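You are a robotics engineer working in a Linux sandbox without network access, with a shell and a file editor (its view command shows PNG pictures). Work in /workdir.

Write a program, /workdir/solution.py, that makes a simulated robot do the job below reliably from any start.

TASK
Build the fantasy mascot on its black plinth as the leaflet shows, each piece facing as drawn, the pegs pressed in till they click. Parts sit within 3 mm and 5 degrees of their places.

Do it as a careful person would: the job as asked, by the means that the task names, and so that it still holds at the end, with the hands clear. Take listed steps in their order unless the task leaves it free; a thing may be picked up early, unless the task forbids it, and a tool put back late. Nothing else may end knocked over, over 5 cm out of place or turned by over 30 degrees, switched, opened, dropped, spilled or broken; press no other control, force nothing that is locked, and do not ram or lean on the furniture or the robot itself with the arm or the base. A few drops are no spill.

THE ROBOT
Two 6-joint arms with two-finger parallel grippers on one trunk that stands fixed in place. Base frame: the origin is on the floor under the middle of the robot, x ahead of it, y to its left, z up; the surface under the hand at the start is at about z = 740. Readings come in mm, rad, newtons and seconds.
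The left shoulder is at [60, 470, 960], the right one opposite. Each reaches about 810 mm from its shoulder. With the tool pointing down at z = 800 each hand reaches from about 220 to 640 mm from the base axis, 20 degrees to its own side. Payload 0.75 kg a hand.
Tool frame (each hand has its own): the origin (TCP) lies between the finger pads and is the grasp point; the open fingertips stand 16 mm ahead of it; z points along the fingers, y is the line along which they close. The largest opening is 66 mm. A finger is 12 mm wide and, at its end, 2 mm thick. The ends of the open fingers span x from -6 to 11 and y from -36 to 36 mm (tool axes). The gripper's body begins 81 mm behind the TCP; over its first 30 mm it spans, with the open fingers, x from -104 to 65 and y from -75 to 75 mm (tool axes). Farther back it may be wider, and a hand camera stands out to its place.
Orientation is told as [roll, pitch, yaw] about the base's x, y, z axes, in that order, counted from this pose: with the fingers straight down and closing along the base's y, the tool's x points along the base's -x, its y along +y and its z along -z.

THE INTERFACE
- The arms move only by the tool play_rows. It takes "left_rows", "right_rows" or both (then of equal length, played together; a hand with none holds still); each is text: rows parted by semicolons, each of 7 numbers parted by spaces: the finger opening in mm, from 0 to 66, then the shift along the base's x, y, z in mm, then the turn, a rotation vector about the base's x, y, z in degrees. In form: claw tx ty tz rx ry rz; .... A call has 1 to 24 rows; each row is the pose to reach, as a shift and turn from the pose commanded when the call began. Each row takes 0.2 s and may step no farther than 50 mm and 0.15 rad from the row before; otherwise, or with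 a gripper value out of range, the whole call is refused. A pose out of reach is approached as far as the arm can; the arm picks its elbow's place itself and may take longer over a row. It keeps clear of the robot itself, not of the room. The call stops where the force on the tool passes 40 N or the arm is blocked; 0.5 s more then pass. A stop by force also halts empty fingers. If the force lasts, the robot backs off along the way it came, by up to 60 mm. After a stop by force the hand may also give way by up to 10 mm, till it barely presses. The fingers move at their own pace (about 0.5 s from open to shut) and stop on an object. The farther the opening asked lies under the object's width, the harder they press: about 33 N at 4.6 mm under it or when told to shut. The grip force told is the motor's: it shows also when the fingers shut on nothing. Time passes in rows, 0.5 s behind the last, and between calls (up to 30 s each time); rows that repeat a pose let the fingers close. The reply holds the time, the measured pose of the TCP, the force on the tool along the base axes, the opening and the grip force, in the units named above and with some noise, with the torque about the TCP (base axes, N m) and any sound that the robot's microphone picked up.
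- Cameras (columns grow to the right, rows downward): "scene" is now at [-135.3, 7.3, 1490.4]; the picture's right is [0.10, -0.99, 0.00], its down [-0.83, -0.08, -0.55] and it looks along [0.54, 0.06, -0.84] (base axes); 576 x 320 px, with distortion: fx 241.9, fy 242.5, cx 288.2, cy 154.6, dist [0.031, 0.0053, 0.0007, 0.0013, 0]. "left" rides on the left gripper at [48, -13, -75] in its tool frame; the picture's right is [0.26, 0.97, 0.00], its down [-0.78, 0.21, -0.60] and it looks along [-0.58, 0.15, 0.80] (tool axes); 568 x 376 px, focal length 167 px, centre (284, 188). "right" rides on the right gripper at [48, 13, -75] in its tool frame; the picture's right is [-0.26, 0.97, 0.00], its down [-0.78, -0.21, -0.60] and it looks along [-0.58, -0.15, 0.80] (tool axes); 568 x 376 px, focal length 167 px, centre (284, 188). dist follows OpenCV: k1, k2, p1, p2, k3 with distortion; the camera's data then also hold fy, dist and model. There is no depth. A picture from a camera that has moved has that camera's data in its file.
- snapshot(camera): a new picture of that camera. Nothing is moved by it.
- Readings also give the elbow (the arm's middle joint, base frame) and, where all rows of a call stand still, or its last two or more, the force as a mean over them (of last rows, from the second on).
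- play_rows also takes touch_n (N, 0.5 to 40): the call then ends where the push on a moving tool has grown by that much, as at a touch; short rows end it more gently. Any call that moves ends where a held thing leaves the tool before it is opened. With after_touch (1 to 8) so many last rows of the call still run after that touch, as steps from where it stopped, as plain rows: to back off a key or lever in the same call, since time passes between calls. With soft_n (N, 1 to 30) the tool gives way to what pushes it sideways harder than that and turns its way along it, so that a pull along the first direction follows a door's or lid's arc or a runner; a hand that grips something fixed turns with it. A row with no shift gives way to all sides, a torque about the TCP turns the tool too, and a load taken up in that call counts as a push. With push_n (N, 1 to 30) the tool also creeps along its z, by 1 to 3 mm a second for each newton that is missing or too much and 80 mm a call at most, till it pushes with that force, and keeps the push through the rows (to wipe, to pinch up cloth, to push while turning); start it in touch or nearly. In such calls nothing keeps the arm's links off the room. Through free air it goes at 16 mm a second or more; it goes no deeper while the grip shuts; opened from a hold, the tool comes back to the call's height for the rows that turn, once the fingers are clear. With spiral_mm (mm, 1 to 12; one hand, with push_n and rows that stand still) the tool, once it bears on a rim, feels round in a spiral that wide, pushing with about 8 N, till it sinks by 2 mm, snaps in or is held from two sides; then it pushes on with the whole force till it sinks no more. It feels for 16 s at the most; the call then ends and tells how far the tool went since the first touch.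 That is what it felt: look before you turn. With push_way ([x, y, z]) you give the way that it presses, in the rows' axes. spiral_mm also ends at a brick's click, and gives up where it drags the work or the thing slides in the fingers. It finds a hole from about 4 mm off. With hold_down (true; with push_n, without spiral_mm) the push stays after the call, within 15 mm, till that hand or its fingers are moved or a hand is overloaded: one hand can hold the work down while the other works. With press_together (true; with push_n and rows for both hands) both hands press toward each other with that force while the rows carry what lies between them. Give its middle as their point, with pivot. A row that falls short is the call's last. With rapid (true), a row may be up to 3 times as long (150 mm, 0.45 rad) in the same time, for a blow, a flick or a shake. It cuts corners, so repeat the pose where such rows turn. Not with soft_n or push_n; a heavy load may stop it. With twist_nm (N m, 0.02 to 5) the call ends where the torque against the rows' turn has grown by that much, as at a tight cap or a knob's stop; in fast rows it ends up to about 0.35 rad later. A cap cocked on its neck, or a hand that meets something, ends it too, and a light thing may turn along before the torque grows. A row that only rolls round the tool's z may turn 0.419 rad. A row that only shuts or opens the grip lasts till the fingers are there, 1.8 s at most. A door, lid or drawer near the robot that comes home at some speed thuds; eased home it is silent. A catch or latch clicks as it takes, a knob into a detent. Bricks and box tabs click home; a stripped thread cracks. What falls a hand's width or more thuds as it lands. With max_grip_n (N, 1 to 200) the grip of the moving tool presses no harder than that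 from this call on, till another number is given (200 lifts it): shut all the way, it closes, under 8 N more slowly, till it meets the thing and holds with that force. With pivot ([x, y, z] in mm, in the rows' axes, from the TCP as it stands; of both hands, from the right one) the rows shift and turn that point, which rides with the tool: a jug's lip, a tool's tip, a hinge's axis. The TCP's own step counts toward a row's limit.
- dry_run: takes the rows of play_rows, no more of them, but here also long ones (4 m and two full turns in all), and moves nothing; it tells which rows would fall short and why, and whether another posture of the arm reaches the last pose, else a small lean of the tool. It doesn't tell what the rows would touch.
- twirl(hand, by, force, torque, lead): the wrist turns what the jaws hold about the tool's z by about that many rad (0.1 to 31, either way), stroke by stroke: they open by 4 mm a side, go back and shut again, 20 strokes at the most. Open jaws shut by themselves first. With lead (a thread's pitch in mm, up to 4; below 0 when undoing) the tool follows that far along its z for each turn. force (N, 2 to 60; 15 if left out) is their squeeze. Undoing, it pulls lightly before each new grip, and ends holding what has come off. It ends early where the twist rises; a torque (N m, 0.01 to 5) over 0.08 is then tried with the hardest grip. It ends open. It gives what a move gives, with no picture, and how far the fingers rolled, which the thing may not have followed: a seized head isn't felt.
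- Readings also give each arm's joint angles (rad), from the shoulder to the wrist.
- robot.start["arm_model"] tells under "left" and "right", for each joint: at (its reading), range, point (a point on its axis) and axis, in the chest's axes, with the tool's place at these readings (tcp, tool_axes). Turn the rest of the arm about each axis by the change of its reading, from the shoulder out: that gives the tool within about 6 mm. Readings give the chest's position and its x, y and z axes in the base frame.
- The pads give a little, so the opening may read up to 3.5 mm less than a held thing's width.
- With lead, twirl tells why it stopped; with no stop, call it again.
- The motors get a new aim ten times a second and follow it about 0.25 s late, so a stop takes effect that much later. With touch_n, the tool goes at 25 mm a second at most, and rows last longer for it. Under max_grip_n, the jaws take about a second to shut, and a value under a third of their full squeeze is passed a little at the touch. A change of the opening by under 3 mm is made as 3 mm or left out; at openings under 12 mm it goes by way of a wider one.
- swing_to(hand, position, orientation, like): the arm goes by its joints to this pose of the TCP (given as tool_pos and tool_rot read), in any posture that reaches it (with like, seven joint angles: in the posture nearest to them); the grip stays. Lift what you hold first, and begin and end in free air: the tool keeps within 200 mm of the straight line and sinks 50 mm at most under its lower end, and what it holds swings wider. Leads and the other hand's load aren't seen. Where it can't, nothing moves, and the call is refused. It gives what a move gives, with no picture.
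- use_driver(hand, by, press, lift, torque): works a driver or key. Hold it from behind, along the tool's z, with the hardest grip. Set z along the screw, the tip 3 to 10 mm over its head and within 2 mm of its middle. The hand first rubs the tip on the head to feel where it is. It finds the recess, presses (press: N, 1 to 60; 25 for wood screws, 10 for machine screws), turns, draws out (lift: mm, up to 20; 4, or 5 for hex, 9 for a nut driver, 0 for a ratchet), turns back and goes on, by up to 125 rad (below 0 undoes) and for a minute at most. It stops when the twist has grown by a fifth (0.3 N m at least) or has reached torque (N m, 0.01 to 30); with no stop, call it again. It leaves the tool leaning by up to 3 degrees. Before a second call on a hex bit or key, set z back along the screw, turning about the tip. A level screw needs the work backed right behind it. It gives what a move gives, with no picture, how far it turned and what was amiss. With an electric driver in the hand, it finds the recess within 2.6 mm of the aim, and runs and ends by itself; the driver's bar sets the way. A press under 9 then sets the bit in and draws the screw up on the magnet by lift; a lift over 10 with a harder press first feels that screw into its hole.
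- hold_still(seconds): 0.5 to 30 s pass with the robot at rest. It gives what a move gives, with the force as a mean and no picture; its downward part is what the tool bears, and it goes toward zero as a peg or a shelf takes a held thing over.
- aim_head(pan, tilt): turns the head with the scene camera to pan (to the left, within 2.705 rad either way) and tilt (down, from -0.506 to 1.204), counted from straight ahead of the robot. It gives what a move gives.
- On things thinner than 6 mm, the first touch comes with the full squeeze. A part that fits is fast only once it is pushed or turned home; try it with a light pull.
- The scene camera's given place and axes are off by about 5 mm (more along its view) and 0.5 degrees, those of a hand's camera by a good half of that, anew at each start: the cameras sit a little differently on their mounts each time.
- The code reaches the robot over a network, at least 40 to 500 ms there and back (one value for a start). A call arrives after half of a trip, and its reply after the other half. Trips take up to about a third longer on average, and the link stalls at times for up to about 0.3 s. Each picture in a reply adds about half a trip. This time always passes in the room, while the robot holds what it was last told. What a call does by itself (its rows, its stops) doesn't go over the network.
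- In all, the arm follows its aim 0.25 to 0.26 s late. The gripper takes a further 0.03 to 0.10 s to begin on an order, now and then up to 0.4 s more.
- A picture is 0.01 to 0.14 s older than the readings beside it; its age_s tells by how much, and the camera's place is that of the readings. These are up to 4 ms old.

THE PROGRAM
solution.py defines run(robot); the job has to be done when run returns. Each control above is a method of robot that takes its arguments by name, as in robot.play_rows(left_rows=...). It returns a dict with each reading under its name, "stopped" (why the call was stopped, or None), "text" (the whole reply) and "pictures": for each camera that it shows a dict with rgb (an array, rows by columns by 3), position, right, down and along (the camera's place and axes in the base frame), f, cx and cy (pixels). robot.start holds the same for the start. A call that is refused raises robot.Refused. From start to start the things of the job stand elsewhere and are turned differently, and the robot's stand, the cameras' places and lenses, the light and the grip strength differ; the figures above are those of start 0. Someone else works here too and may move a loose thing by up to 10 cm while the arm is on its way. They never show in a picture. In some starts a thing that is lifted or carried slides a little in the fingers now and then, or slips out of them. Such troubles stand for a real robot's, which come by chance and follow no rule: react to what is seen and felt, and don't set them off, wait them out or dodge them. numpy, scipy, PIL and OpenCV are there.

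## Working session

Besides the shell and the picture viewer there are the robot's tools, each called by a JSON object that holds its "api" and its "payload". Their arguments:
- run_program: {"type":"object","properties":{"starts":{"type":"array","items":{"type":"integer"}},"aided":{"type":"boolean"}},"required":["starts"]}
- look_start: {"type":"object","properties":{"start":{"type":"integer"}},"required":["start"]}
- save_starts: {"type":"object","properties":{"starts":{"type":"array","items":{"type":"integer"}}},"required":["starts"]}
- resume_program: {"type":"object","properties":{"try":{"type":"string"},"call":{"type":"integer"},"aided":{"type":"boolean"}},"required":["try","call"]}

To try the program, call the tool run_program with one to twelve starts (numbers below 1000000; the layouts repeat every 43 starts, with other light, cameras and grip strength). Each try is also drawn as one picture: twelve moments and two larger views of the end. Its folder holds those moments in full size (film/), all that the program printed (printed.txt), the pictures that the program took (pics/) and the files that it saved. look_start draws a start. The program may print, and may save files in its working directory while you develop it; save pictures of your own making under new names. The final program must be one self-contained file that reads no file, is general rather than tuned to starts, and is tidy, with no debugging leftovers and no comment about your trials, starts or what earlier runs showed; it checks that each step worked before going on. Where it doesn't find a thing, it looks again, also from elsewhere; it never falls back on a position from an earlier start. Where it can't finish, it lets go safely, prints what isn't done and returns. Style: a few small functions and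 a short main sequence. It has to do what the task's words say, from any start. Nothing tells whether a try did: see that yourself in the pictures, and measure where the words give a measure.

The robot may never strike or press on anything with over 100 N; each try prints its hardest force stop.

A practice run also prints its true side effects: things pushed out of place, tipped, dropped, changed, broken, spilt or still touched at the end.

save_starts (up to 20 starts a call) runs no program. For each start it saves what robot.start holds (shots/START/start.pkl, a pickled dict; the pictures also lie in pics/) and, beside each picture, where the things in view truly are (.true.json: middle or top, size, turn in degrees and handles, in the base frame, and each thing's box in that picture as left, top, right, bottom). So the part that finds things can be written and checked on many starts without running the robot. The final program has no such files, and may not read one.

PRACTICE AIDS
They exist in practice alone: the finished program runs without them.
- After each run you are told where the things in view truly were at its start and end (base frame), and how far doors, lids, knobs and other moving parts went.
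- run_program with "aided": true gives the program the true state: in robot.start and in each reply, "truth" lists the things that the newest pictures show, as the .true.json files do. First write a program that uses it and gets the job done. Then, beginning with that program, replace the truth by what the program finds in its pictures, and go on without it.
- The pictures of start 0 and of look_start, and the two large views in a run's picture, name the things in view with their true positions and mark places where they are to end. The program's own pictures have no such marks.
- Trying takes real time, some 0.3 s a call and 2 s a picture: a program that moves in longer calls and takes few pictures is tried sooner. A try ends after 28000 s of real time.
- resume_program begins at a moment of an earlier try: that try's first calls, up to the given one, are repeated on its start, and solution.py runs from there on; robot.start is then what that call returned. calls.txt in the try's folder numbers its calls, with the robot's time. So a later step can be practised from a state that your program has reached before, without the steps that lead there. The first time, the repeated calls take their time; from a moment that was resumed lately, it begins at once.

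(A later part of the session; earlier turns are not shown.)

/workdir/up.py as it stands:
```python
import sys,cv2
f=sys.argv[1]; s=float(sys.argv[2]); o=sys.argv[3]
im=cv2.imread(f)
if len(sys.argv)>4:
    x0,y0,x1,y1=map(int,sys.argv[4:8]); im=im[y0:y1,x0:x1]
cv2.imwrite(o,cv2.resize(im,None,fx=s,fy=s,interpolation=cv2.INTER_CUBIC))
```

View /workdir/v/a.png

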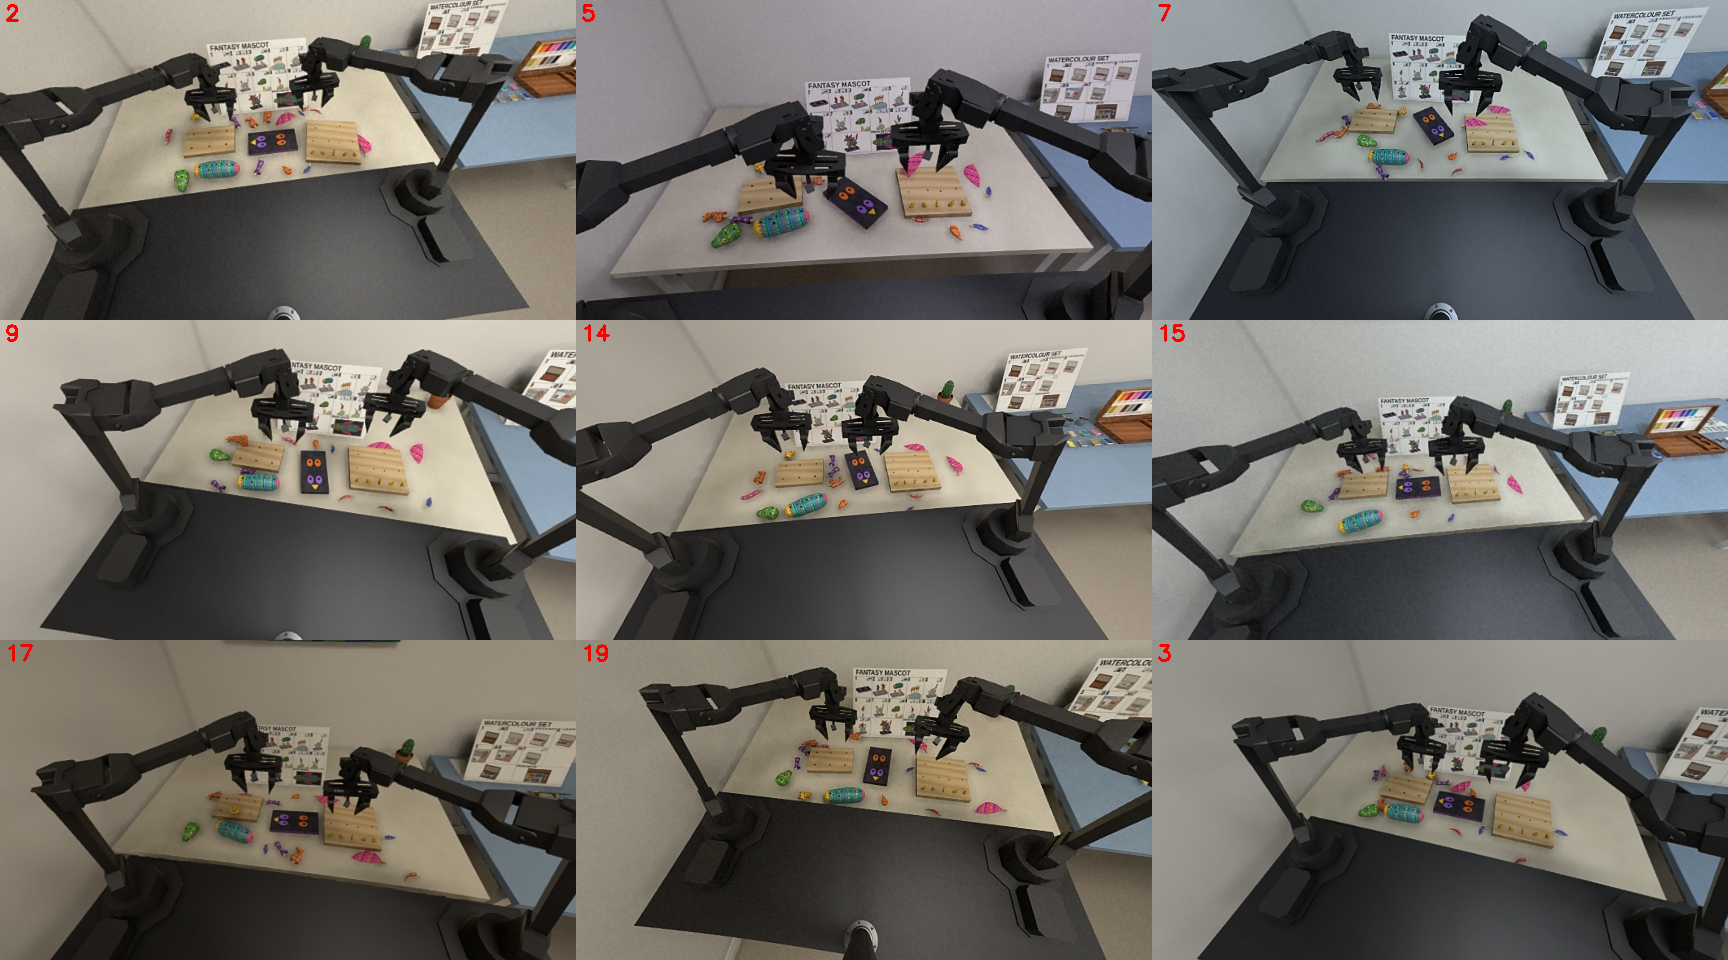

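```bash
cd /workdir; cat > tru.py <<'E'
import json
def things(s):
    th={}
    for c in ['scene','left','right']:
        for t in json.load(open(f'shots/{s}/pics/000_{c}.true.json'))['things']:
            th[(t['name'],tuple(t['centre']))]=t
    return list(th.values())
E
python3 - <<'E'
from tru import things
from collections import defaultdict
D=defaultdict(list)
for s in range(45):
    for t in things(s): D[t['name']].append((s,t))
import numpy as np
for n,l in D.items():
    c=np.array([t['centre'] for s,t in l])
    print(n,l[0][1]['size'],len(l),'x',c[:,0].min(),c[:,0].max(),'y',c[:,1].min(),c[:,1].max())
    g=defaultdict(list)
    for s,t in l: g[(t['tilt'],t['centre'][2],tuple(t['foot_top_z']))].append(s)
    for k,v in g.items(): print('    ',k,v if len(v)<12 else len(v))
print([(s,t['centre'][:2],t['yaw']) for s,t in D['mascot plinth']])
E
```

```text
mascot plinth [210.0, 110.0, 22.0] 45 x 355.0 580.0 y -139.0 83.0
     (0, 751.0, (740.0, 762.0)) 45
mascot body [170.0, 58.0, 66.0] 45 x 211.0 472.0 y 38.0 400.0
     (0, 773.0, (740.0, 806.0)) 45
front leg [32.0, 18.0, 82.0] 90 x 249.0 686.0 y -179.0 519.0
     (90, 749.0, (738.0, 760.0)) 89
     (47, 773.0, (733.0, 814.0)) [39]
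big hind leg [43.0, 20.0, 82.0] 90 x 236.0 713.0 y -103.0 513.0
     (89, 750.0, (737.0, 762.0)) 88
     (0, 791.0, (750.0, 832.0)) [9]
     (87, 754.0, (732.0, 777.0)) [19]
back spine [18.0, 9.0, 44.0] 220 x 282.0 501.0 y -514.0 -70.0
     (1, 771.0, (749.0, 793.0)) 220
ruffed neck [38.0, 42.0, 68.0] 45 x 244.0 705.0 y -145.0 482.0
     (59, 757.0, (723.0, 791.0)) 36
     (59, 757.0, (721.0, 792.0)) [8, 15, 24, 25]
     (94, 761.0, (739.0, 782.0)) [13]
     (1, 780.0, (746.0, 814.0)) [17, 18, 23]
     (59, 760.0, (723.0, 796.0)) [32]
curved tail [38.0, 18.0, 92.0] 45 x 250.0 719.0 y -42.0 528.0
     (93, 748.0, (734.0, 763.0)) 44
     (65, 751.0, (713.0, 789.0)) [8]
left wing [75.0, 41.0, 111.0] 45 x 250.0 684.0 y -549.0 -76.0
     (89, 754.0, (727.0, 781.0)) [0, 35, 43]
     (94, 757.0, (726.0, 787.0)) [1, 44]
     (75, 744.0, (706.0, 781.0)) 30
     (83, 757.0, (725.0, 789.0)) [13]
     (90, 756.0, (731.0, 782.0)) [15]
     (64, 748.0, (692.0, 804.0)) [16]
     (67, 751.0, (695.0, 808.0)) [18]
     (69, 763.0, (723.0, 802.0)) [21]
     (93, 757.0, (726.0, 787.0)) [22]
     (82, 758.0, (724.0, 791.0)) [23]
     (86, 759.0, (732.0, 785.0)) [29]
     (90, 755.0, (728.0, 781.0)) [30]
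     (77, 758.0, (716.0, 800.0)) [32]
right wing [75.0, 41.0, 111.0] 45 x 267.0 717.0 y -579.0 102.0
     (112, 747.0, (706.0, 788.0)) 38
     (2, 800.0, (744.0, 857.0)) [5, 29]
     (70, 763.0, (725.0, 801.0)) [7]
     (106, 759.0, (712.0, 807.0)) [32]
     (97, 760.0, (723.0, 797.0)) [33]
     (102, 755.0, (718.0, 793.0)) [39]
     (106, 758.0, (711.0, 804.0)) [40]
mascot head [87.0, 50.0, 43.0] 45 x 216.0 521.0 y 246.0 605.0
     (0, 761.0, (740.0, 783.0)) 45
tail flame [31.0, 16.0, 48.0] 2 x 324.0 339.0 y -58.0 45.0
     (94, 747.0, (736.0, 758.0)) [7, 15]
left horn [27.0, 20.0, 63.0] 2 x 265.0 547.0 y -383.0 -73.0
     (100, 744.0, (724.0, 764.0)) [7, 15]
left ear [16.0, 27.0, 53.0] 1 x 332.0 332.0 y -284.0 -284.0
     (103, 745.0, (731.0, 760.0)) [7]
[(0, [465.0, -20.0], -90.0), (1, [465.0, 30.0], -90.0), (2, [412.0, -34.0], -90.0), (3, [415.0, 80.0], -90.0), (4, [415.0, -70.0], -90.0), (5, [487.0, -5.0], 45.0), (6, [465.0, -70.0], -90.0), (7, [515.0, 37.0], 31.0), (8, [375.0, -85.0], -90.0), (9, [380.0, -14.0], 8.0), (10, [415.0, -120.0], -90.0), (11, [450.0, 31.0], -90.0), (12, [515.0, -20.0], -90.0), (13, [426.0, -21.0], -90.0), (14, [451.0, -47.0], 11.0), (15, [465.0, 30.0], -90.0), (16, [465.0, 30.0], -90.0), (17, [454.0, 61.0], -86.0), (18, [522.0, 33.0], -87.0), (19, [452.0, 11.0], -3.0), (20, [415.0, -20.0], -90.0), (21, [465.0, -70.0], -90.0), (22, [415.0, -70.0], -90.0), (23, [493.0, 31.0], 165.0), (24, [373.0, -37.0], -78.0), (25, [580.0, 71.0], -127.0), (26, [465.0, 80.0], -90.0), (27, [465.0, 30.0], -90.0), (28, [465.0, -20.0], -90.0), (29, [467.0, -74.0], -90.0), (30, [384.0, 49.0], -176.0), (31, [425.0, 12.0], -88.0), (32, [520.0, 25.0], -106.0), (33, [407.0, -139.0], -91.0), (34, [511.0, -71.0], 3.0), (35, [415.0, -70.0], -90.0), (36, [415.0, -20.0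], -90.0), (37, [355.0, 79.0], -22.0), (38, [376.0, -132.0], 142.0), (39, [365.0, -20.0], -90.0), (40, [409.0, 83.0], 9.0), (41, [415.0, 80.0], -90.0), (42, [422.0, -57.0], -93.0), (43, [465.0, -20.0], -90.0), (44, [465.0, 30.0], -90.0)]
```

```bash
cd /workdir; cat > solution.py <<'E'
import numpy as np, time, os, pickle
from scipy.spatial.transform import Rotation as Rot
R0=np.diag([-1.,1,-1])
def run(robot):
    print(os.getcwd(), os.cpu_count(), [m for m in dir(robot) if not m.startswith('_')])
    s=robot.start
    print(s.get('truth') and len(s['truth']))
    t=time.time()
    r=robot.play_rows(left_rows="66 0 30 0 0 0 0;66 0 60 0 0 0 0",right_rows="66 0 -30 0 0 0 0;66 0 -60 0 0 0 0")
    print(time.time()-t, r.keys(), list(r['pictures'].keys())); print(r['text'])
    t=time.time()
    r=robot.snapshot(camera='left')
    print(time.time()-t, r.keys(), list(r['pictures'].keys())); print(r['text']); print(r.get('truth'))
    t=time.time()
    r=robot.hold_still(seconds=1)
    print(time.time()-t, r.keys()); print(r['text'])
    t=time.time()
    r=robot.dry_run(left_rows="66 600 0 0 0 0 0")
    print(time.time()-t, r.keys()); print(r['text'])
    r=robot.dry_run(left_rows="66 100 0 -200 0 -90 0")
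    print(time.time()-t, r.keys()); print(r['text'])
    r=robot.aim_head(pan=0,tilt=0.8)
    print(time.time()-t, r.keys(), list(r['pictures'].keys())); print(r['text'])
    # tilt forward, look at the leaflet
    n=10
    rows=';'.join(f"66 {300*i/n} {-90*i/n} {-150*i/n} 0 {-30*i/n} 0" for i in range(1,n+1))
    t=time.time()
    r=robot.play_rows(left_rows=rows); print(time.time()-t,r['text'])
    r=robot.snapshot(camera='left')
    r=robot.snapshot(camera='scene')
    t=time.time(); a=np.random.rand(1500,1500); a@a; print('matmul',time.time()-t)
E
```

```text
(no output)
```

{"api": "run_program", "payload": {"starts": [0], "aided": true}}

```text
start 0: the program ran to its end; ended at 8 s after 9 calls; force stops 0; side effects: none; picture: runs/005_start0/film.png
truly, at the start (base frame, mm): mascot plinth middle [465.0, -20.0, 751.0], turned -90.0 degrees; mascot body middle [329.0, 87.0, 773.0], turned 78.0 degrees; front leg middle [600.0, 235.0, 749.0], turned -2.0 degrees; front leg middle [289.0, 241.0, 749.0], turned 121.0 degrees; big hind leg middle [445.0, 363.0, 750.0], turned 91.0 degrees; big hind leg middle [581.0, -99.0, 750.0], turned -99.0 degrees; back spine middle [379.0, -188.0, 771.0], turned -95.0 degrees; back spine middle [376.0, -230.0, 771.0], turned 85.0 degrees; back spine middle [373.0, -275.0, 771.0], turned -5.0 degrees; back spine middle [368.0, -320.0, 771.0], turned -95.0 degrees; back spine middle [364.0, -361.0, 771.0], turned 85.0 degrees; ruffed neck middle [520.0, 482.0, 757.0], turned 104.0 degrees; curved tail middle [594.0, 50.0, 748.0], turned 87.0 degrees; left wing middle [468.0, -438.0, 754.0], turned -52.0 degrees; right wing middle [666.0, -242.0, 747.0], turned 178.0 degrees; mascot head middle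 [319.0, 326.0, 761.0], turned 117.0 degrees
truly, at the end (base frame, mm): mascot plinth middle [465.0, -20.0, 751.0], turned -90.0 degrees; mascot body middle [329.0, 87.0, 773.0], turned 78.0 degrees; front leg middle [600.0, 235.0, 749.0], turned -2.0 degrees; front leg middle [289.0, 241.0, 749.0], turned 121.0 degrees; big hind leg middle [445.0, 363.0, 750.0], turned 91.0 degrees; big hind leg middle [581.0, -99.0, 750.0], turned -99.0 degrees; back spine middle [379.0, -188.0, 771.0], turned -95.0 degrees; back spine middle [376.0, -230.0, 771.0], turned 85.0 degrees; back spine middle [373.0, -275.0, 771.0], turned -5.0 degrees; back spine middle [368.0, -320.0, 771.0], turned -95.0 degrees; back spine middle [364.0, -361.0, 771.0], turned 85.0 degrees; curved tail middle [594.0, 50.0, 748.0], turned 87.0 degrees; left wing middle [468.0, -438.0, 754.0], turned -52.0 degrees; right wing middle [666.0, -242.0, 747.0], turned 178.0 degrees; mascot head middle [319.0, 326.0, 761.0], turned 117.0 degrees; tail flame middle [324.0, -45.0, 747.0], turned -110.0 degrees
0.0, 1.593, 0.0, 1.522, 0.789]
right_elbow: [113.0, -416.1, 1256.0]
chest position: [-0.0, -0.1, 959.9]
chest axes: [[1.0, 0.0, 0.0], [0.0, 1.0, 0.0], [0.0, 0.0, 1.0]]
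head pan, tilt: [0.101, 0.991]
0.18056178092956543 dict_keys(['stopped', 'text', 'left hand would fall short', 'truth', 'pictures'])
left hand would fall short: row 1 (row 1: the arm is stretched; short by 397.0 mm and 0.0 rad; no clear posture reaches the last pose from here)
0.3166630268096924 dict_keys(['stopped', 'text', 'every row is in reach', 'truth', 'pictures'])
every row is in reach
0.9464232921600342 dict_keys(['stopped', 'text', 't', 'left_tool_pos', 'left_tool_rot', 'left_ft_force', 'left_moment', 'left_opening', 'left_grasp_force', 'left_joint angles', 'left_elbow', 'right_tool_pos', 'right_tool_rot', 'right_ft_force', 'right_moment', 'right_opening', 'right_grasp_force', 'right_joint angles', 'right_elbow', 'chest position', 'chest axes', 'head pan, tilt', 'truth', 'pictures']) []
t: 4.7
left_tool_pos: [276.2, 146.1, 1051.2]
left_tool_rot: [0.022, 0.016, -0.002]
left_ft_force: [4.9, -8.5, 2.0]
left_moment: [0.09, 0.14, 0.01]
left_opening: 66.1
left_grasp_force: 0.1
left_joint angles: [0.983, 0.119, 0.0, 1.452, 0.0, 1.599, 0.979]
left_elbow: [112.9, 391.0, 1251.0]
right_tool_pos: [320.1, -207.5, 1033.9]
right_tool_rot: [-0.019, 0.017, 0.0]
right_ft_force: [6.5, 6.7, 2.7]
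right_moment: [-0.12, 0.11, -0.04]
right_opening: 66.1
right_grasp_force: 0.0
right_joint angles: [0.791, 0.052, 0.0, 1.593, 0.0, 1.52, 0.789]
right_elbow: [113.0, -416.1, 1256.0]
chest position: [-0.0, -0.1, 959.9]
chest axes: [[1.0, 0.0, 0.0], [0.0, 1.0, 0.0], [0.0, 0.0, 1.0]]
head pan, tilt: [0.0, 0.801]
1.3544633388519287 t: 7.4
left_tool_pos: [572.2, 60.5, 897.9]
left_tool_rot: [0.016, -0.497, -0.009]
left_ft_force: [-12.2, 13.7, -0.2]
left_moment: [-0.17, -0.01, 0.0]
left_opening: 66.1
left_grasp_force: 0.1
left_joint angles: [0.778, 1.012, 0.0, 0.543, -0.37, 1.248, 0.831]
left_elbow: [263.1, 269.0, 1069.0]
right_tool_pos: [320.0, -207.7, 1033.9]
right_tool_rot: [-0.019, 0.017, 0.0]
right_ft_force: [5.2, 6.2, 1.8]
right_moment: [-0.11, 0.1, -0.01]
right_opening: 66.1
right_grasp_force: 0.1
right_joint angles: [0.791, 0.052, 0.0, 1.595, 0.0, 1.52, 0.789]
right_elbow: [112.9, -416.8, 1255.8]
left joints allow a turn about the tool's z of: [3.84, -2.094]
chest position: [-0.0, -0.1, 959.9]
chest axes: [[1.0, 0.0, 0.0], [0.0, 1.0, 0.0], [0.0, 0.0, 1.0]]
head pan, tilt: [0.0, 0.801]
matmul 0.09626626968383789
```

```bash
cd /workdir; ls -R runs/005_start0; cat runs/005_start0/calls.txt; head -c 5000 runs/005_start0/printed.txt | cut -c1-700; python3 - <<'E'
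import cv2,glob
f=sorted(glob.glob('runs/005_start0/pics/*left.png'))[-1]
im=cv2.imread(f); im=cv2.rotate(im,cv2.ROTATE_180)
cv2.imwrite('v/a.png',cv2.resize(im,None,fx=3,fy=3,interpolation=cv2.INTER_CUBIC))
E
```

```text
runs/005_start0:
calls.txt
film
film.png
pics
printed.txt
solution.py

runs/005_start0/film:
00_0s.png
01_0s.png
02_7s.png
03_7s.png
04_7s.png
05_7s.png
06_8s.png
07_8s.png
08_8s.png
09_8s.png
10_8s.png
11_8s.png

runs/005_start0/pics:
000_left.json
000_left.png
000_right.json
000_right.png
000_scene.json
000_scene.png
002_left.json
002_left.png
009_left.json
009_left.png
010_scene.json
010_scene.png
1 1.0 s play_rows
2 1.2 s snapshot
3 3.0 s hold_still
4 3.2 s dry_run
5 3.4 s dry_run
6 4.7 s aim_head
7 7.4 s play_rows
8 7.6 s snapshot
9 7.9 s snapshot
/workdir/runs/005_start0 2 ['Refused', 'start']
16
0.6286075115203857 dict_keys(['stopped', 'text', 't', 'left_tool_pos', 'left_tool_rot', 'left_ft_force', 'left_moment', 'left_opening', 'left_grasp_force', 'left_joint angles', 'left_elbow', 'right_tool_pos', 'right_tool_rot', 'right_ft_force', 'right_moment', 'right_opening', 'right_grasp_force', 'right_joint angles', 'right_elbow', "left joints allow a turn about the tool's z of", "right joints allow a turn about the tool's z of", 'chest position', 'chest axes', 'head pan, tilt', 'truth', 'pictures']) []
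t: 1.0
left_tool_pos: [276.6, 145.3, 1051.6]
left_tool_rot: [0.021, 0.014, -0.002]
left_ft_force: [5.7, -8.9, 3.6]
left_moment: [0.11, 0.15, 0.01]
left_opening: 66.1
left_grasp_force: 0.0
left_joint angles: [0.983, 0.122, 0.0, 1.447, 0.0, 1.6, 0.979]
left_elbow: [112.9, 391.0, 1251.0]
right_tool_pos: [320.5, -207.1, 1034.4]
right_tool_rot: [-0.019, 0.016, 0.0]
right_ft_force: [7.4, 7.2, 3.1]
right_moment: [-0.15, 0.14, 0.0]
right_opening: 66.1
right_grasp_force: 0.0
right_joint angles: [0.791, 0.056, 0.0, 1.59, 0.0, 1.522, 0.789]
right_elbow: [114.0, -415.8, 1256.0]
left joints allow a turn about the tool's z of: [4.014, -2.094]
right joints allow a turn about the tool's z of: [2.269, -3.84]
chest position: [-0.0, -0.1, 959.9]
chest axes: [[1.0, 0.0, 0.0], [0.0, 1.0, 0.0], [0.0, 0.0, 1.0]]
head pan, tilt: [0.101, 0.991]
0.5318007469177246 dict_keys(['stopped', 'text', 'taken', 'truth', 'pictures']) ['left']
taken
[{'name': 'mascot plinth', 'centre': [465.0, -20.0, 751.0], 'size': [210.0, 110.0, 22.0], 'yaw': -90.0, 'tilt': 0, 'foot_top_z': [740.0, 762.0]}, {'name': 'mascot body', 'centre': [329.0, 87.0, 773.0], 'size': [170.0, 58.0, 66.0], 'yaw': 78.0, 'tilt': 0, 'foot_top_z': [740.0, 806.0]}, {'name': 'front leg', 'centre': [600.0, 235.0, 749.0], 'size': [32.0, 18.0, 82.0], 'yaw': -2.0, 'tilt': 90, 'foot_top_z': [738.0, 760.0]}, {'name': 'front leg', 'centre': [289.0, 241.0, 749.0], 'size': [32.0, 18.0, 82.0], 'yaw': 121.0, 'tilt': 90, 'foot_top_z': [738.0, 760.0]}, {'name': 'big hind leg', 'centre': [445.0, 363.0, 750.0], 'size': [43.0, 20.0, 82.0], 'yaw': 91.0, 'tilt': 89, 'foot_top_z': [737.0, 76
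0.8648891448974609 dict_keys(['stopped', 'text', 't', 'left_tool_pos', 'left_tool_rot', 'left_ft_force', 'left_mean force', 'left_moment', 'left_opening', 'left_grasp_force', 'left_joint angles', 'left_elbow', 'right_tool_pos', 'right_tool_rot', 'right_ft_force', 'right_mean force', 'right_moment', 'right_opening', 'right_grasp_force', 'right_joint angles', 'right_elbow', 'chest position', 'chest axes', 'head pan, tilt', 'truth', 'pictures'])
t: 3.0
left_tool_pos: [276.2, 146.0, 1051.1]
left_tool_rot: [0.022, 0.016, -0.002]
left_ft_force: [5.7, -8.9, 2.8]
left_mean force: [5.83, -9.24, 3.17]
left_moment: [0.16, 0.13, 0.04]
left_opening: 66.1
left_grasp_force: 0.0
left_joint angles: [0.983, 0.12, 0.0, 1.45, 0.0, 1.599, 0.979]
left_elbow: [112.9, 391.0, 1251.0]
right_tool_pos: [320.1, -207.5, 1034.0]
right_tool_rot: [-0.019, 0.017, 0.0]
right_ft_force: [6.9, 7.5, 2.9]
right_mean force: [6.96, 7.33, 2.69]
right_moment: [-0.12, 0.12, -0.03]
right_opening: 66.1
right_grasp_force: 0.0
right_joint angles: [0.791, 0.054, 0.0, 1.593, 0.0, 1.522, 0.789]
right_elbow: [113.0, -416.1, 1256.0]
chest position: [-0.0, -0.1, 959.9]
chest axes: [[1.0, 0.0, 0.0], [0.0, 1.0, 0.0], [0.0, 0.0, 1.0]]
head pan, tilt: [0.101, 0.991]
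0.18056178092956543 dict_k
```

View /workdir/v/a.png

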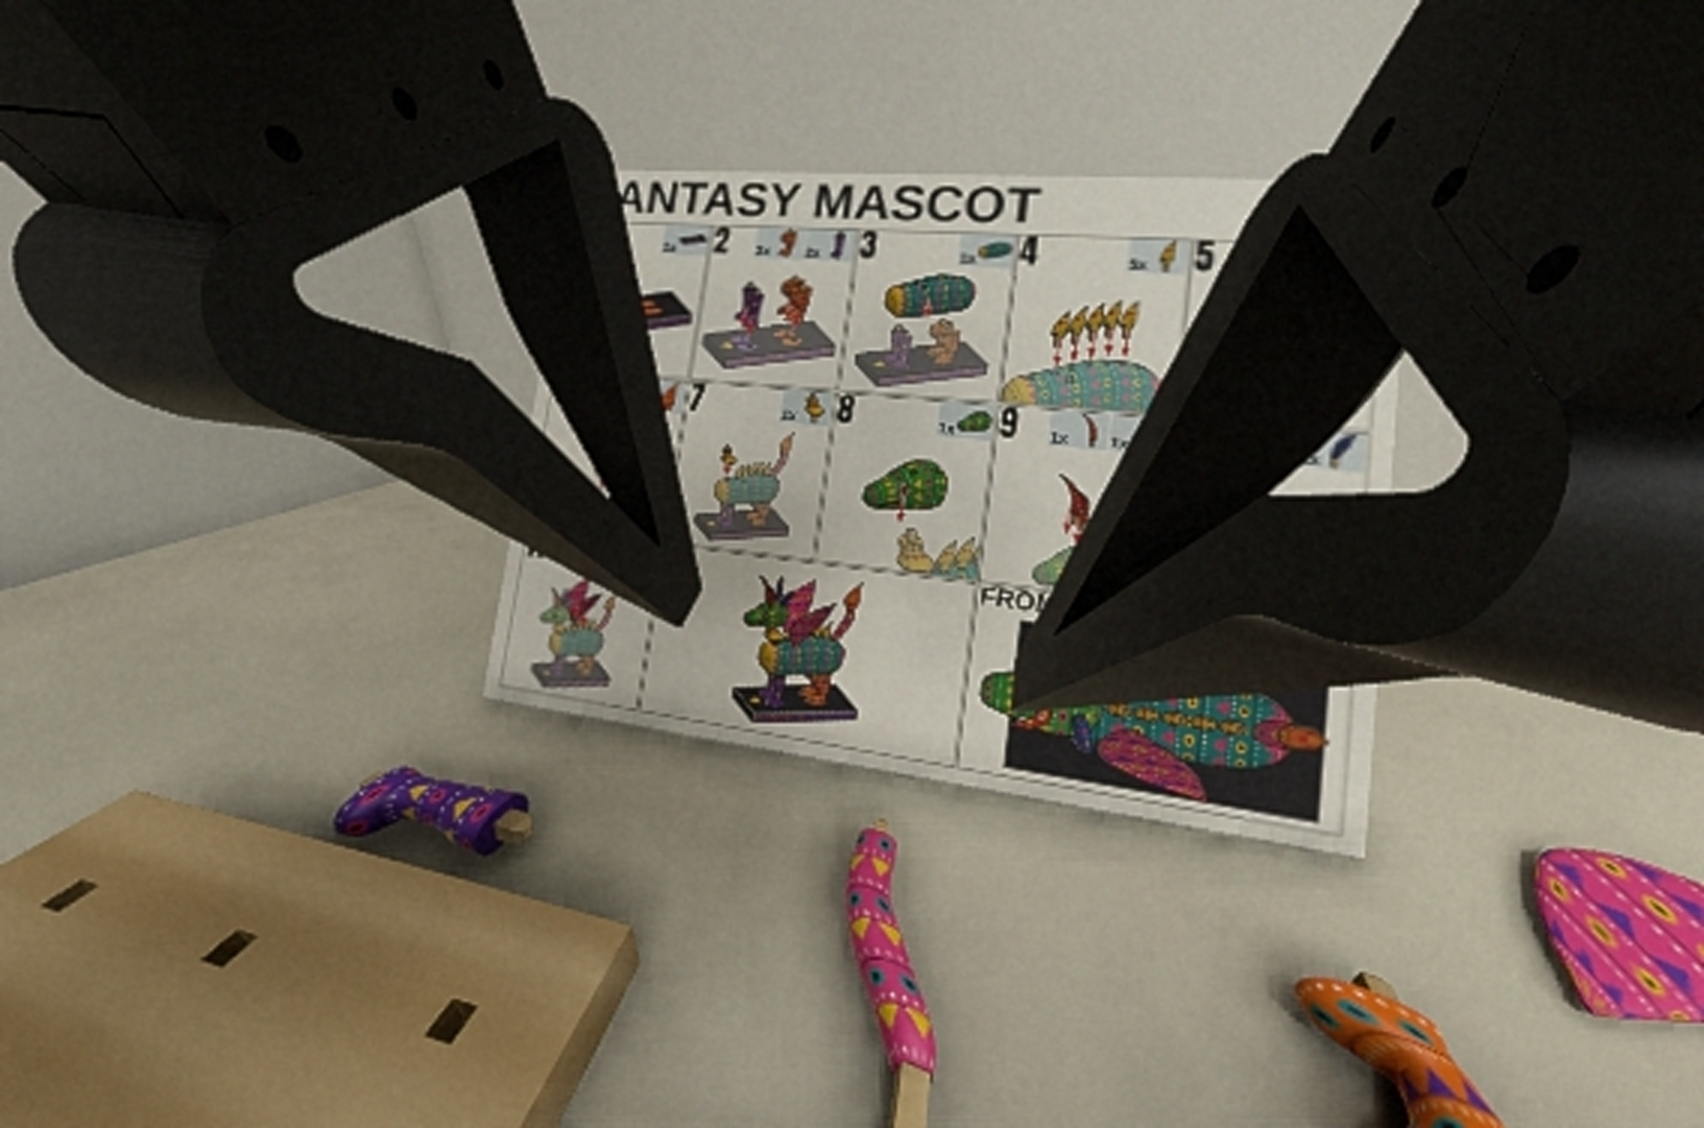

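View /workdir/runs/005_start0/film.png

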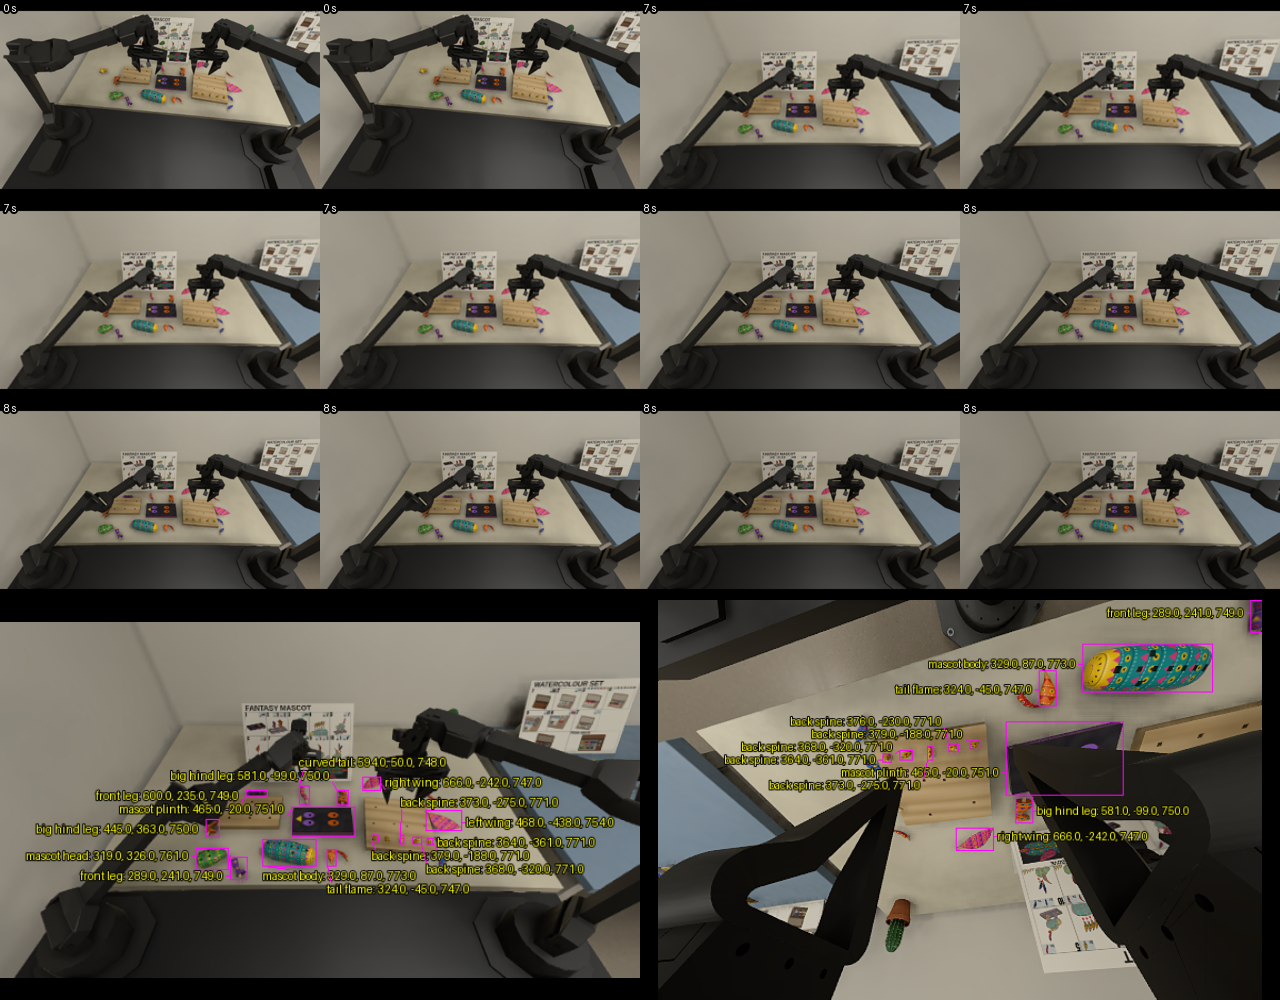

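```bash
cd /workdir; python3 - <<'E'
import pickle,numpy as np
from scipy.spatial.transform import Rotation as Rot
np.set_printoptions(precision=4,suppress=True,linewidth=150)
for s in [0,1,2,3]:
  d=pickle.load(open(f'shots/{s}/start.pkl','rb'))
  print(d['chest position'],d['chest axes'])
  for h in ['left','right']:
    m=d['arm_model'][h]
    P=np.array(m['point']);A=np.array(m['axis']);q=np.array(m['at']);T=np.array(m['tcp']);Rt=np.array(m['tool_axes']).T
    # undo the joints from the tip inwards to get the zero posture
    for i in [6,5,4,3,1,0]:
        R=Rot.from_rotvec(-q[i]*A[i]/np.linalg.norm(A[i])).as_matrix()
        for j in range(i+1,7): P[j]=P[i]+R@(P[j]-P[i]); A[j]=R@A[j]
        T=P[i]+R@(T-P[i]); Rt=R@Rt
    if s<2: print(h,P.round(1).tolist(),A.round(3).tolist(),T.round(1),Rt.round(3).tolist())
E
```

```text
[-0.0, -0.1, 959.9] [[1.0, -0.0002, 0.0], [0.0002, 1.0, 0.0], [0.0, 0.0, 1.0]]
left [[60.0, 470.0, -48.0], [60.0, 470.0, 0.0], [60.0, 470.0, 0.0], [119.6, 470.0, 300.0], [119.5, 470.0, 500.0], [119.5, 470.0, 600.0], [119.5, 469.9, 704.7]] [[0.0, 0.0, -1.0], [-0.0, 1.0, 0.0], [0.0, 0.0, 0.0], [-0.0, 1.0, 0.0], [-0.0, 0.0, -1.0], [-0.0, 1.0, 0.0], [-0.0, 0.0, -1.0]] [119.4 469.9 799.7] [[1.0, 0.001, -0.001], [-0.001, 1.0, -0.0], [0.001, 0.0, 1.0]]
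right [[60.0, -470.0, -48.1], [60.0, -470.0, 0.0], [60.0, -470.0, 0.0], [119.6, -470.0, 300.0], [119.6, -470.0, 499.9], [119.6, -470.0, 599.9], [119.6, -470.0, 704.6]] [[0.0, 0.0, 1.0], [0.0, 1.0, 0.0], [0.0, 0.0, 0.0], [0.0, 1.0, 0.0], [0.0, -0.0, 1.0], [0.0, 1.0, -0.0], [0.0, -0.0, 1.0]] [ 119.5 -470.   799.6] [[1.0, -0.001, -0.001], [0.001, 1.0, -0.0], [0.001, 0.0, 1.0]]
[-0.0, -0.1, 960.2] [[1.0, -0.0002, 0.0], [0.0002, 1.0, 0.0], [0.0, 0.0, 1.0]]
left [[60.0, 470.0, -48.0], [60.0, 470.0, -0.0], [60.0, 470.0, -0.0], [119.5, 470.0, 300.0], [119.6, 470.0, 500.0], [119.5, 470.0, 600.1], [119.6, 470.1, 704.8]] [[0.0, 0.0, -1.0], [0.0, 1.0, 0.0], [0.0, 0.0, 0.0], [0.0, 1.0, 0.0], [-0.0, -0.0, -1.0], [0.0, 1.0, -0.0], [0.0, -0.0, -1.0]] [119.6 470.1 799.8] [[1.0, 0.001, -0.001], [-0.001, 1.0, 0.0], [0.001, -0.0, 1.0]]
right [[60.0, -470.0, -48.1], [60.0, -470.0, 0.0], [60.0, -470.0, 0.0], [119.5, -469.9, 300.0], [119.5, -470.0, 500.0], [119.5, -470.0, 600.0], [119.6, -470.0, 704.9]] [[0.0, 0.0, 1.0], [-0.0, 1.0, 0.0], [0.0, 0.0, 0.0], [-0.0, 1.0, -0.0], [-0.0, -0.0, 1.0], [-0.0, 1.0, 0.0], [-0.0, -0.0, 1.0]] [ 119.4 -470.   799.8] [[1.0, -0.001, -0.001], [0.001, 1.0, -0.0], [0.001, -0.0, 1.0]]
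[-0.1, -0.1, 959.9] [[1.0, -0.0002, 0.0], [0.0002, 1.0, 0.0], [0.0, 0.0, 1.0]]
[0.2, -0.0, 960.1] [[1.0, -0.0002, 0.0], [0.0002, 1.0, 0.0], [0.0, 0.0, 1.0]]
```

```bash
cd /workdir
cat > kin.py <<'E'
import numpy as np
from scipy.spatial.transform import Rotation as Rot
SIDE={'left':1,'right':-1}
QMIN=np.array([-3.054,-1.815,0.035,-3.054,-1.832,-3.054]); QMAX=np.array([3.054,1.221,3.106,3.054,2.199,3.054])
UP=np.array([0,0,1.]); DOWN=np.diag([-1.,1,-1])
def rv(v): return Rot.from_rotvec(v).as_matrix()
def lg(R): return Rot.from_matrix(R).as_rotvec()
def rx(a): c,s=np.cos(a),np.sin(a); return np.array([[1,0,0],[0,c,-s],[0,s,c]])
def ry(a): c,s=np.cos(a),np.sin(a); return np.array([[c,0,s],[0,1,0],[-s,0,c]])
def rz(a): c,s=np.cos(a),np.sin(a); return np.array([[c,-s,0],[s,c,0],[0,0,1]])
def pose(R=np.eye(3),p=(0,0,0)):
    T=np.eye(4);T[:3,:3]=R;T[:3,3]=p;return T
def inv(T): return pose(T[:3,:3].T,-T[:3,:3].T@T[:3,3])
def app(T,P): return np.asarray(P)@T[:3,:3].T+T[:3,3]
def unit(v): v=np.asarray(v,float); return v/np.linalg.norm(v,axis=-1,keepdims=True)
def chain(h,q):
    s=-SIDE[h]; S=np.array([60,470.*SIDE[h],960])
    R1=rz(s*q[0]);R2=R1@ry(q[1]);E=S+R2@[59.55,0,300];R3=R2@ry(q[2]);W=E+300*R3[:,2]
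    R4=R3@rz(s*q[3]);R5=R4@ry(q[4]);R6=R5@rz(s*q[5])
    return pose(R6,W+199.7*R6[:,2]),np.array([S,S,E,W,W,W]),np.array([s*UP,R1[:,1],R1[:,1],s*R3[:,2],R4[:,1],s*R5[:,2]])
def fk(h,q): return chain(h,q)[0]
def jac(h,q):
    T,P,A=chain(h,q); return np.vstack([np.cross(A,T[:3,3]-P).T,A.T])
def iks(h,T):
    s=-SIDE[h]; W=T[:3,3]-199.7*T[:3,2]-[60,470.*SIDE[h],960]
    a=np.arctan2(W[1],W[0]); r=np.hypot(W[0],W[1]); d=np.linalg.norm(W); L=np.hypot(59.55,300); o=np.arctan2(59.55,300)
    c=(d*d-L*L-9e4)/(600*L)
    if abs(c)>1: return []
    e=np.arccos(c); q2=np.arctan2(r,W[2])-np.arctan2(300*np.sin(e),L+300*np.cos(e))-o; q3=e+o
    M=(rz(a)@ry(q2+q3)).T@T[:3,:3]; out=[]
    for k in (1,-1):
        q=np.array([s*a,q2,q3,s*np.arctan2(k*M[1,2],k*M[0,2]),k*np.arccos(np.clip(M[2,2],-1,1)),s*np.arctan2(k*M[2,1],-k*M[2,0])])
        out.append(q)
    return out
def ik(h,T,near):
    o=iks(h,T)
    if not o: return None
    o=[near+(q-near+np.pi)%(2*np.pi)-np.pi for q in o]
    return min(o,key=lambda q:np.abs(q-near).sum())
def rdq(r,h): return np.delete(r[h+'_joint angles'],2)
def rdT(r,h): return pose(Rot.from_euler('xyz',r[h+'_tool_rot']).as_matrix()@DOWN,r[h+'_tool_pos'])
def campose(p): 
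    R=np.array([p['right'],p['down'],p['along']]).T; u,_,v=np.linalg.svd(R); return pose(u@v,p['position'])
E
cat > solution.py <<'E'
import sys; sys.path.insert(0,'/workdir')
from kin import *
import pickle
def run(robot):
    s=robot.start; rng=np.random.default_rng(0)
    cmd={h:rdT(s,h) for h in SIDE}; log=[({h:cmd[h].copy() for h in SIDE},{k:v for k,v in s.items() if k!='pictures'})]
    def go(tg,hold=2):
        n=1
        for h in tg: n=max(n,int(np.linalg.norm(tg[h][:3,3]-cmd[h][:3,3])/40)+1,int(np.linalg.norm(lg(tg[h][:3,:3]@cmd[h][:3,:3].T))/0.13)+1)
        a={}
        for h in tg:
            d=tg[h][:3,3]-cmd[h][:3,3]; w=np.degrees(lg(tg[h][:3,:3]@cmd[h][:3,:3].T))
            a[h+'_rows']=';'.join('66 '+' '.join('%.3f'%x for x in np.r_[d,w]*min(1,i/n)) for i in range(1,min(n+hold,24)+1))
            cmd[h]=tg[h].copy()
        r=robot.play_rows(**a)
        if r['stopped']: print(r['stopped'])
        log.append(({h:cmd[h].copy() for h in SIDE},r))
    for k in range(14):
        tg={}
        for h in SIDE:
            while True:
                T=pose(rz(rng.uniform(-.7,.7))@rv(np.r_[rng.uniform(-.6,.6,2),0])@DOWN,[rng.uniform(300,520),SIDE[h]*rng.uniform(170,350),rng.uniform(880,960)])
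                q=ik(h,T,rdq(s,h))
                if q is not None and (q>QMIN+.2).all() and (q<QMAX-.2).all() and q[4]>.4: break
            tg[h]=T
        go(tg)
        if k<3:
            for j in range(6):
                for sg in ([1]*6+[-1]*6):
                    go({h:fk(h,ik(h,cmd[h],rdq(log[-1][1],h))+sg*np.eye(6)[j]*[.003,.003,.003,.01,.01,.01][j]*(1+k)) for h in SIDE},hold=1)
        else:
            for j in range(4):
                go({h:pose(cmd[h][:3,:3],cmd[h][:3,3]+rng.normal(0,4,3)) for h in SIDE})
    pickle.dump(log,open('log.pkl','wb'))
E
python3 - <<'E'
from kin import *
import pickle
for s in range(3):
  d=pickle.load(open(f'shots/{s}/start.pkl','rb'))
  for h in SIDE:
    T=fk(h,np.delete(d['arm_model'][h]['at'],2)); T2=rdT(d,h)
    print((T[:3,3]-T2[:3,3]).round(2),lg(T[:3,:3]@T2[:3,:3].T).round(4),(ik(h,T2,rdq(d,h))-rdq(d,h)).round(4)); print((inv(T2)@campose(d['pictures'][h])).round(4)[:3].tolist(),d['pictures'][h]['f'])
E
```

```text
[ 0.   -0.08  0.04] [0.0006 0.0015 0.0008] [ 0.0001 -0.0015  0.0021 -0.0008 -0.0023 -0.001 ]
[[0.2564, -0.7753, -0.5772, 48.2408], [0.9666, 0.2059, 0.1528, -12.9399], [0.0003, -0.5971, 0.8022, -74.8526]] 167.1
[ 0.06  0.08 -0.13] [ 0.0009 -0.0003  0.0009] [-0.0004  0.0015 -0.0015 -0.0003  0.0004  0.0015]
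[[-0.2568, -0.7743, -0.5784, 48.6777], [0.9665, -0.206, -0.1533, 13.1025], [-0.0005, -0.5984, 0.8012, -74.4598]] 167.1
[-0.1   0.27  0.02] [-0.0004  0.0006  0.    ] [ 0.0009  0.0014 -0.0027 -0.0018  0.0008  0.0008]
[[0.2563, -0.7758, -0.5766, 48.5539], [0.9666, 0.2056, 0.1531, -12.4964], [-0.0002, -0.5966, 0.8026, -74.5527]] 167.1
[-0.07  0.01 -0.02] [0.0002 0.001  0.0015] [-0.0003  0.0008  0.0009 -0.0007  0.0001  0.0016]
[[-0.2557, -0.776, -0.5765, 49.1063], [0.9668, -0.2057, -0.1519, 12.8006], [-0.0007, -0.5962, 0.8028, -74.6992]] 167.1
[-0.05  0.15 -0.11] [-0.0001  0.0011 -0.0014] [ 0.0011  0.0006  0.0006 -0.0014  0.0002  0.0029]
[[0.2562, -0.7754, -0.5771, 48.1854], [0.9666, 0.2067, 0.1514, -12.2948], [0.0018, -0.5966, 0.8025, -74.8012]] 167.1
[-0.04  0.19  0.11] [-0.0004  0.0004  0.0004] [-0.0013 -0.0008  0.0016 -0.0006 -0.0023 -0.0006]
[[-0.2553, -0.7754, -0.5776, 48.5422], [0.9669, -0.2037, -0.1539, 13.3194], [0.0017, -0.5978, 0.8017, -74.6458]] 167.1
```

{"api": "run_program", "payload": {"starts": [0,1]}}

```text
start 0: the program ran to its end; ended at 333 s after 274 calls; force stops 0; side effects: none; picture: runs/006_start0/film.png
truly, at the start (base frame, mm): mascot plinth middle [465.0, -20.0, 751.0], turned -90.0 degrees; mascot body middle [329.0, 87.0, 773.0], turned 78.0 degrees; front leg middle [600.0, 235.0, 749.0], turned -2.0 degrees; front leg middle [289.0, 241.0, 749.0], turned 121.0 degrees; big hind leg middle [445.0, 363.0, 750.0], turned 91.0 degrees; big hind leg middle [581.0, -99.0, 750.0], turned -99.0 degrees; back spine middle [379.0, -188.0, 771.0], turned -95.0 degrees; back spine middle [376.0, -230.0, 771.0], turned 85.0 degrees; back spine middle [373.0, -275.0, 771.0], turned -5.0 degrees; back spine middle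 [368.0, -320.0, 771.0], turned -95.0 degrees; back spine middle [364.0, -361.0, 771.0], turned 85.0 degrees; ruffed neck middle [520.0, 482.0, 757.0], turned 104.0 degrees; curved tail middle [594.0, 50.0, 748.0], turned 87.0 degrees; left wing middle [468.0, -438.0, 754.0], turned -52.0 degrees; right wing middle [666.0, -242.0, 747.0], turned 178.0 degrees; mascot head middle [319.0, 326.0, 761.0], turned 117.0 degrees
truly, at the end (base frame, mm): mascot plinth middle [465.0, -20.0, 751.0], turned -90.0 degrees; mascot body middle [329.0, 87.0, 773.0], turned 78.0 degrees; front leg middle [600.0, 235.0, 749.0], turned -2.0 degrees; front leg middle [289.0, 241.0, 749.0], turned 121.0 degrees; big hind leg middle [445.0, 363.0, 750.0], turned 91.0 degrees; big hind leg middle [581.0, -99.0, 750.0], turned -99.0 degrees; back spine middle [379.0, -188.0, 771.0], turned -95.0 degrees; back spine middle [376.0, -230.0, 771.0], turned 85.0 degrees; back spine middle [373.0, -275.0, 771.0], turned -5.0 degrees; back spine middle [368.0, -320.0, 771.0], turned -95.0 degrees; back spine middle [364.0, -361.0, 771.0], turned 85.0 degrees; ruffed neck middle [520.0, 482.0, 757.0], turned 104.0 degrees; curved tail middle [594.0, 50.0, 748.0], turned 87.0 degrees; left wing middle [468.0, -438.0, 754.0], turned -52.0 degrees; right wing middle [666.0, -242.0, 747.0], turned 178.0 degrees; mascot head middle [319.0, 326.0, 761.0], turned 117.0 degrees

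start 1: the program ran to its end; ended at 312 s after 274 calls; force stops 0; side effects: none; picture: runs/006_start1/film.png
truly, at the start (base frame, mm): mascot plinth middle [465.0, 30.0, 751.0], turned -90.0 degrees; mascot body middle [340.0, 197.0, 773.0], turned -91.0 degrees; front leg middle [656.0, 377.0, 749.0], turned -98.0 degrees; front leg middle [436.0, 433.0, 749.0], turned 158.0 degrees; big hind leg middle [561.0, 148.0, 750.0], turned -73.0 degrees; big hind leg middle [401.0, 496.0, 750.0], turned -152.0 degrees; back spine middle [390.0, -145.0, 771.0], turned -90.0 degrees; back spine middle [390.0, -187.0, 771.0], turned 90.0 degrees; back spine middle [391.0, -232.0, 771.0], turned 0.0 degrees; back spine middle [390.0, -277.0, 771.0], turned -90.0 degrees; back spine middle [390.0, -319.0, 771.0], turned 90.0 degrees; ruffed neck middle [554.0, 459.0, 757.0], turned -152.0 degrees; curved tail middle [666.0, 308.0, 748.0], turned 146.0 degrees; left wing middle [604.0, -135.0, 757.0], turned 90.0 degrees; right wing middle [645.0, -304.0, 747.0], turned 151.0 degrees; mascot head middle [337.0, 457.0, 761.0], turned -87.0 degrees
truly, at the end (base frame, mm): mascot plinth middle [465.0, 30.0, 751.0], turned -90.0 degrees; mascot body middle [340.0, 197.0, 773.0], turned -91.0 degrees; front leg middle [436.0, 433.0, 749.0], turned 158.0 degrees; big hind leg middle [561.0, 148.0, 750.0], turned -73.0 degrees; big hind leg middle [401.0, 496.0, 750.0], turned -152.0 degrees; back spine middle [390.0, -145.0, 771.0], turned -90.0 degrees; back spine middle [390.0, -187.0, 771.0], turned 90.0 degrees; back spine middle [391.0, -232.0, 771.0], turned 0.0 degrees; back spine middle [390.0, -277.0, 771.0], turned -90.0 degrees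; back spine middle [390.0, -319.0, 771.0], turned 90.0 degrees; ruffed neck middle [554.0, 459.0, 757.0], turned -152.0 degrees; curved tail middle [666.0, 308.0, 748.0], turned 146.0 degrees; left wing middle [604.0, -135.0, 757.0], turned 90.0 degrees; right wing middle [645.0, -304.0, 747.0], turned 151.0 degrees; mascot head middle [337.0, 457.0, 761.0], turned -87.0 degrees; tail flame middle [286.0, -286.0, 747.0], turned 22.0 degrees
```

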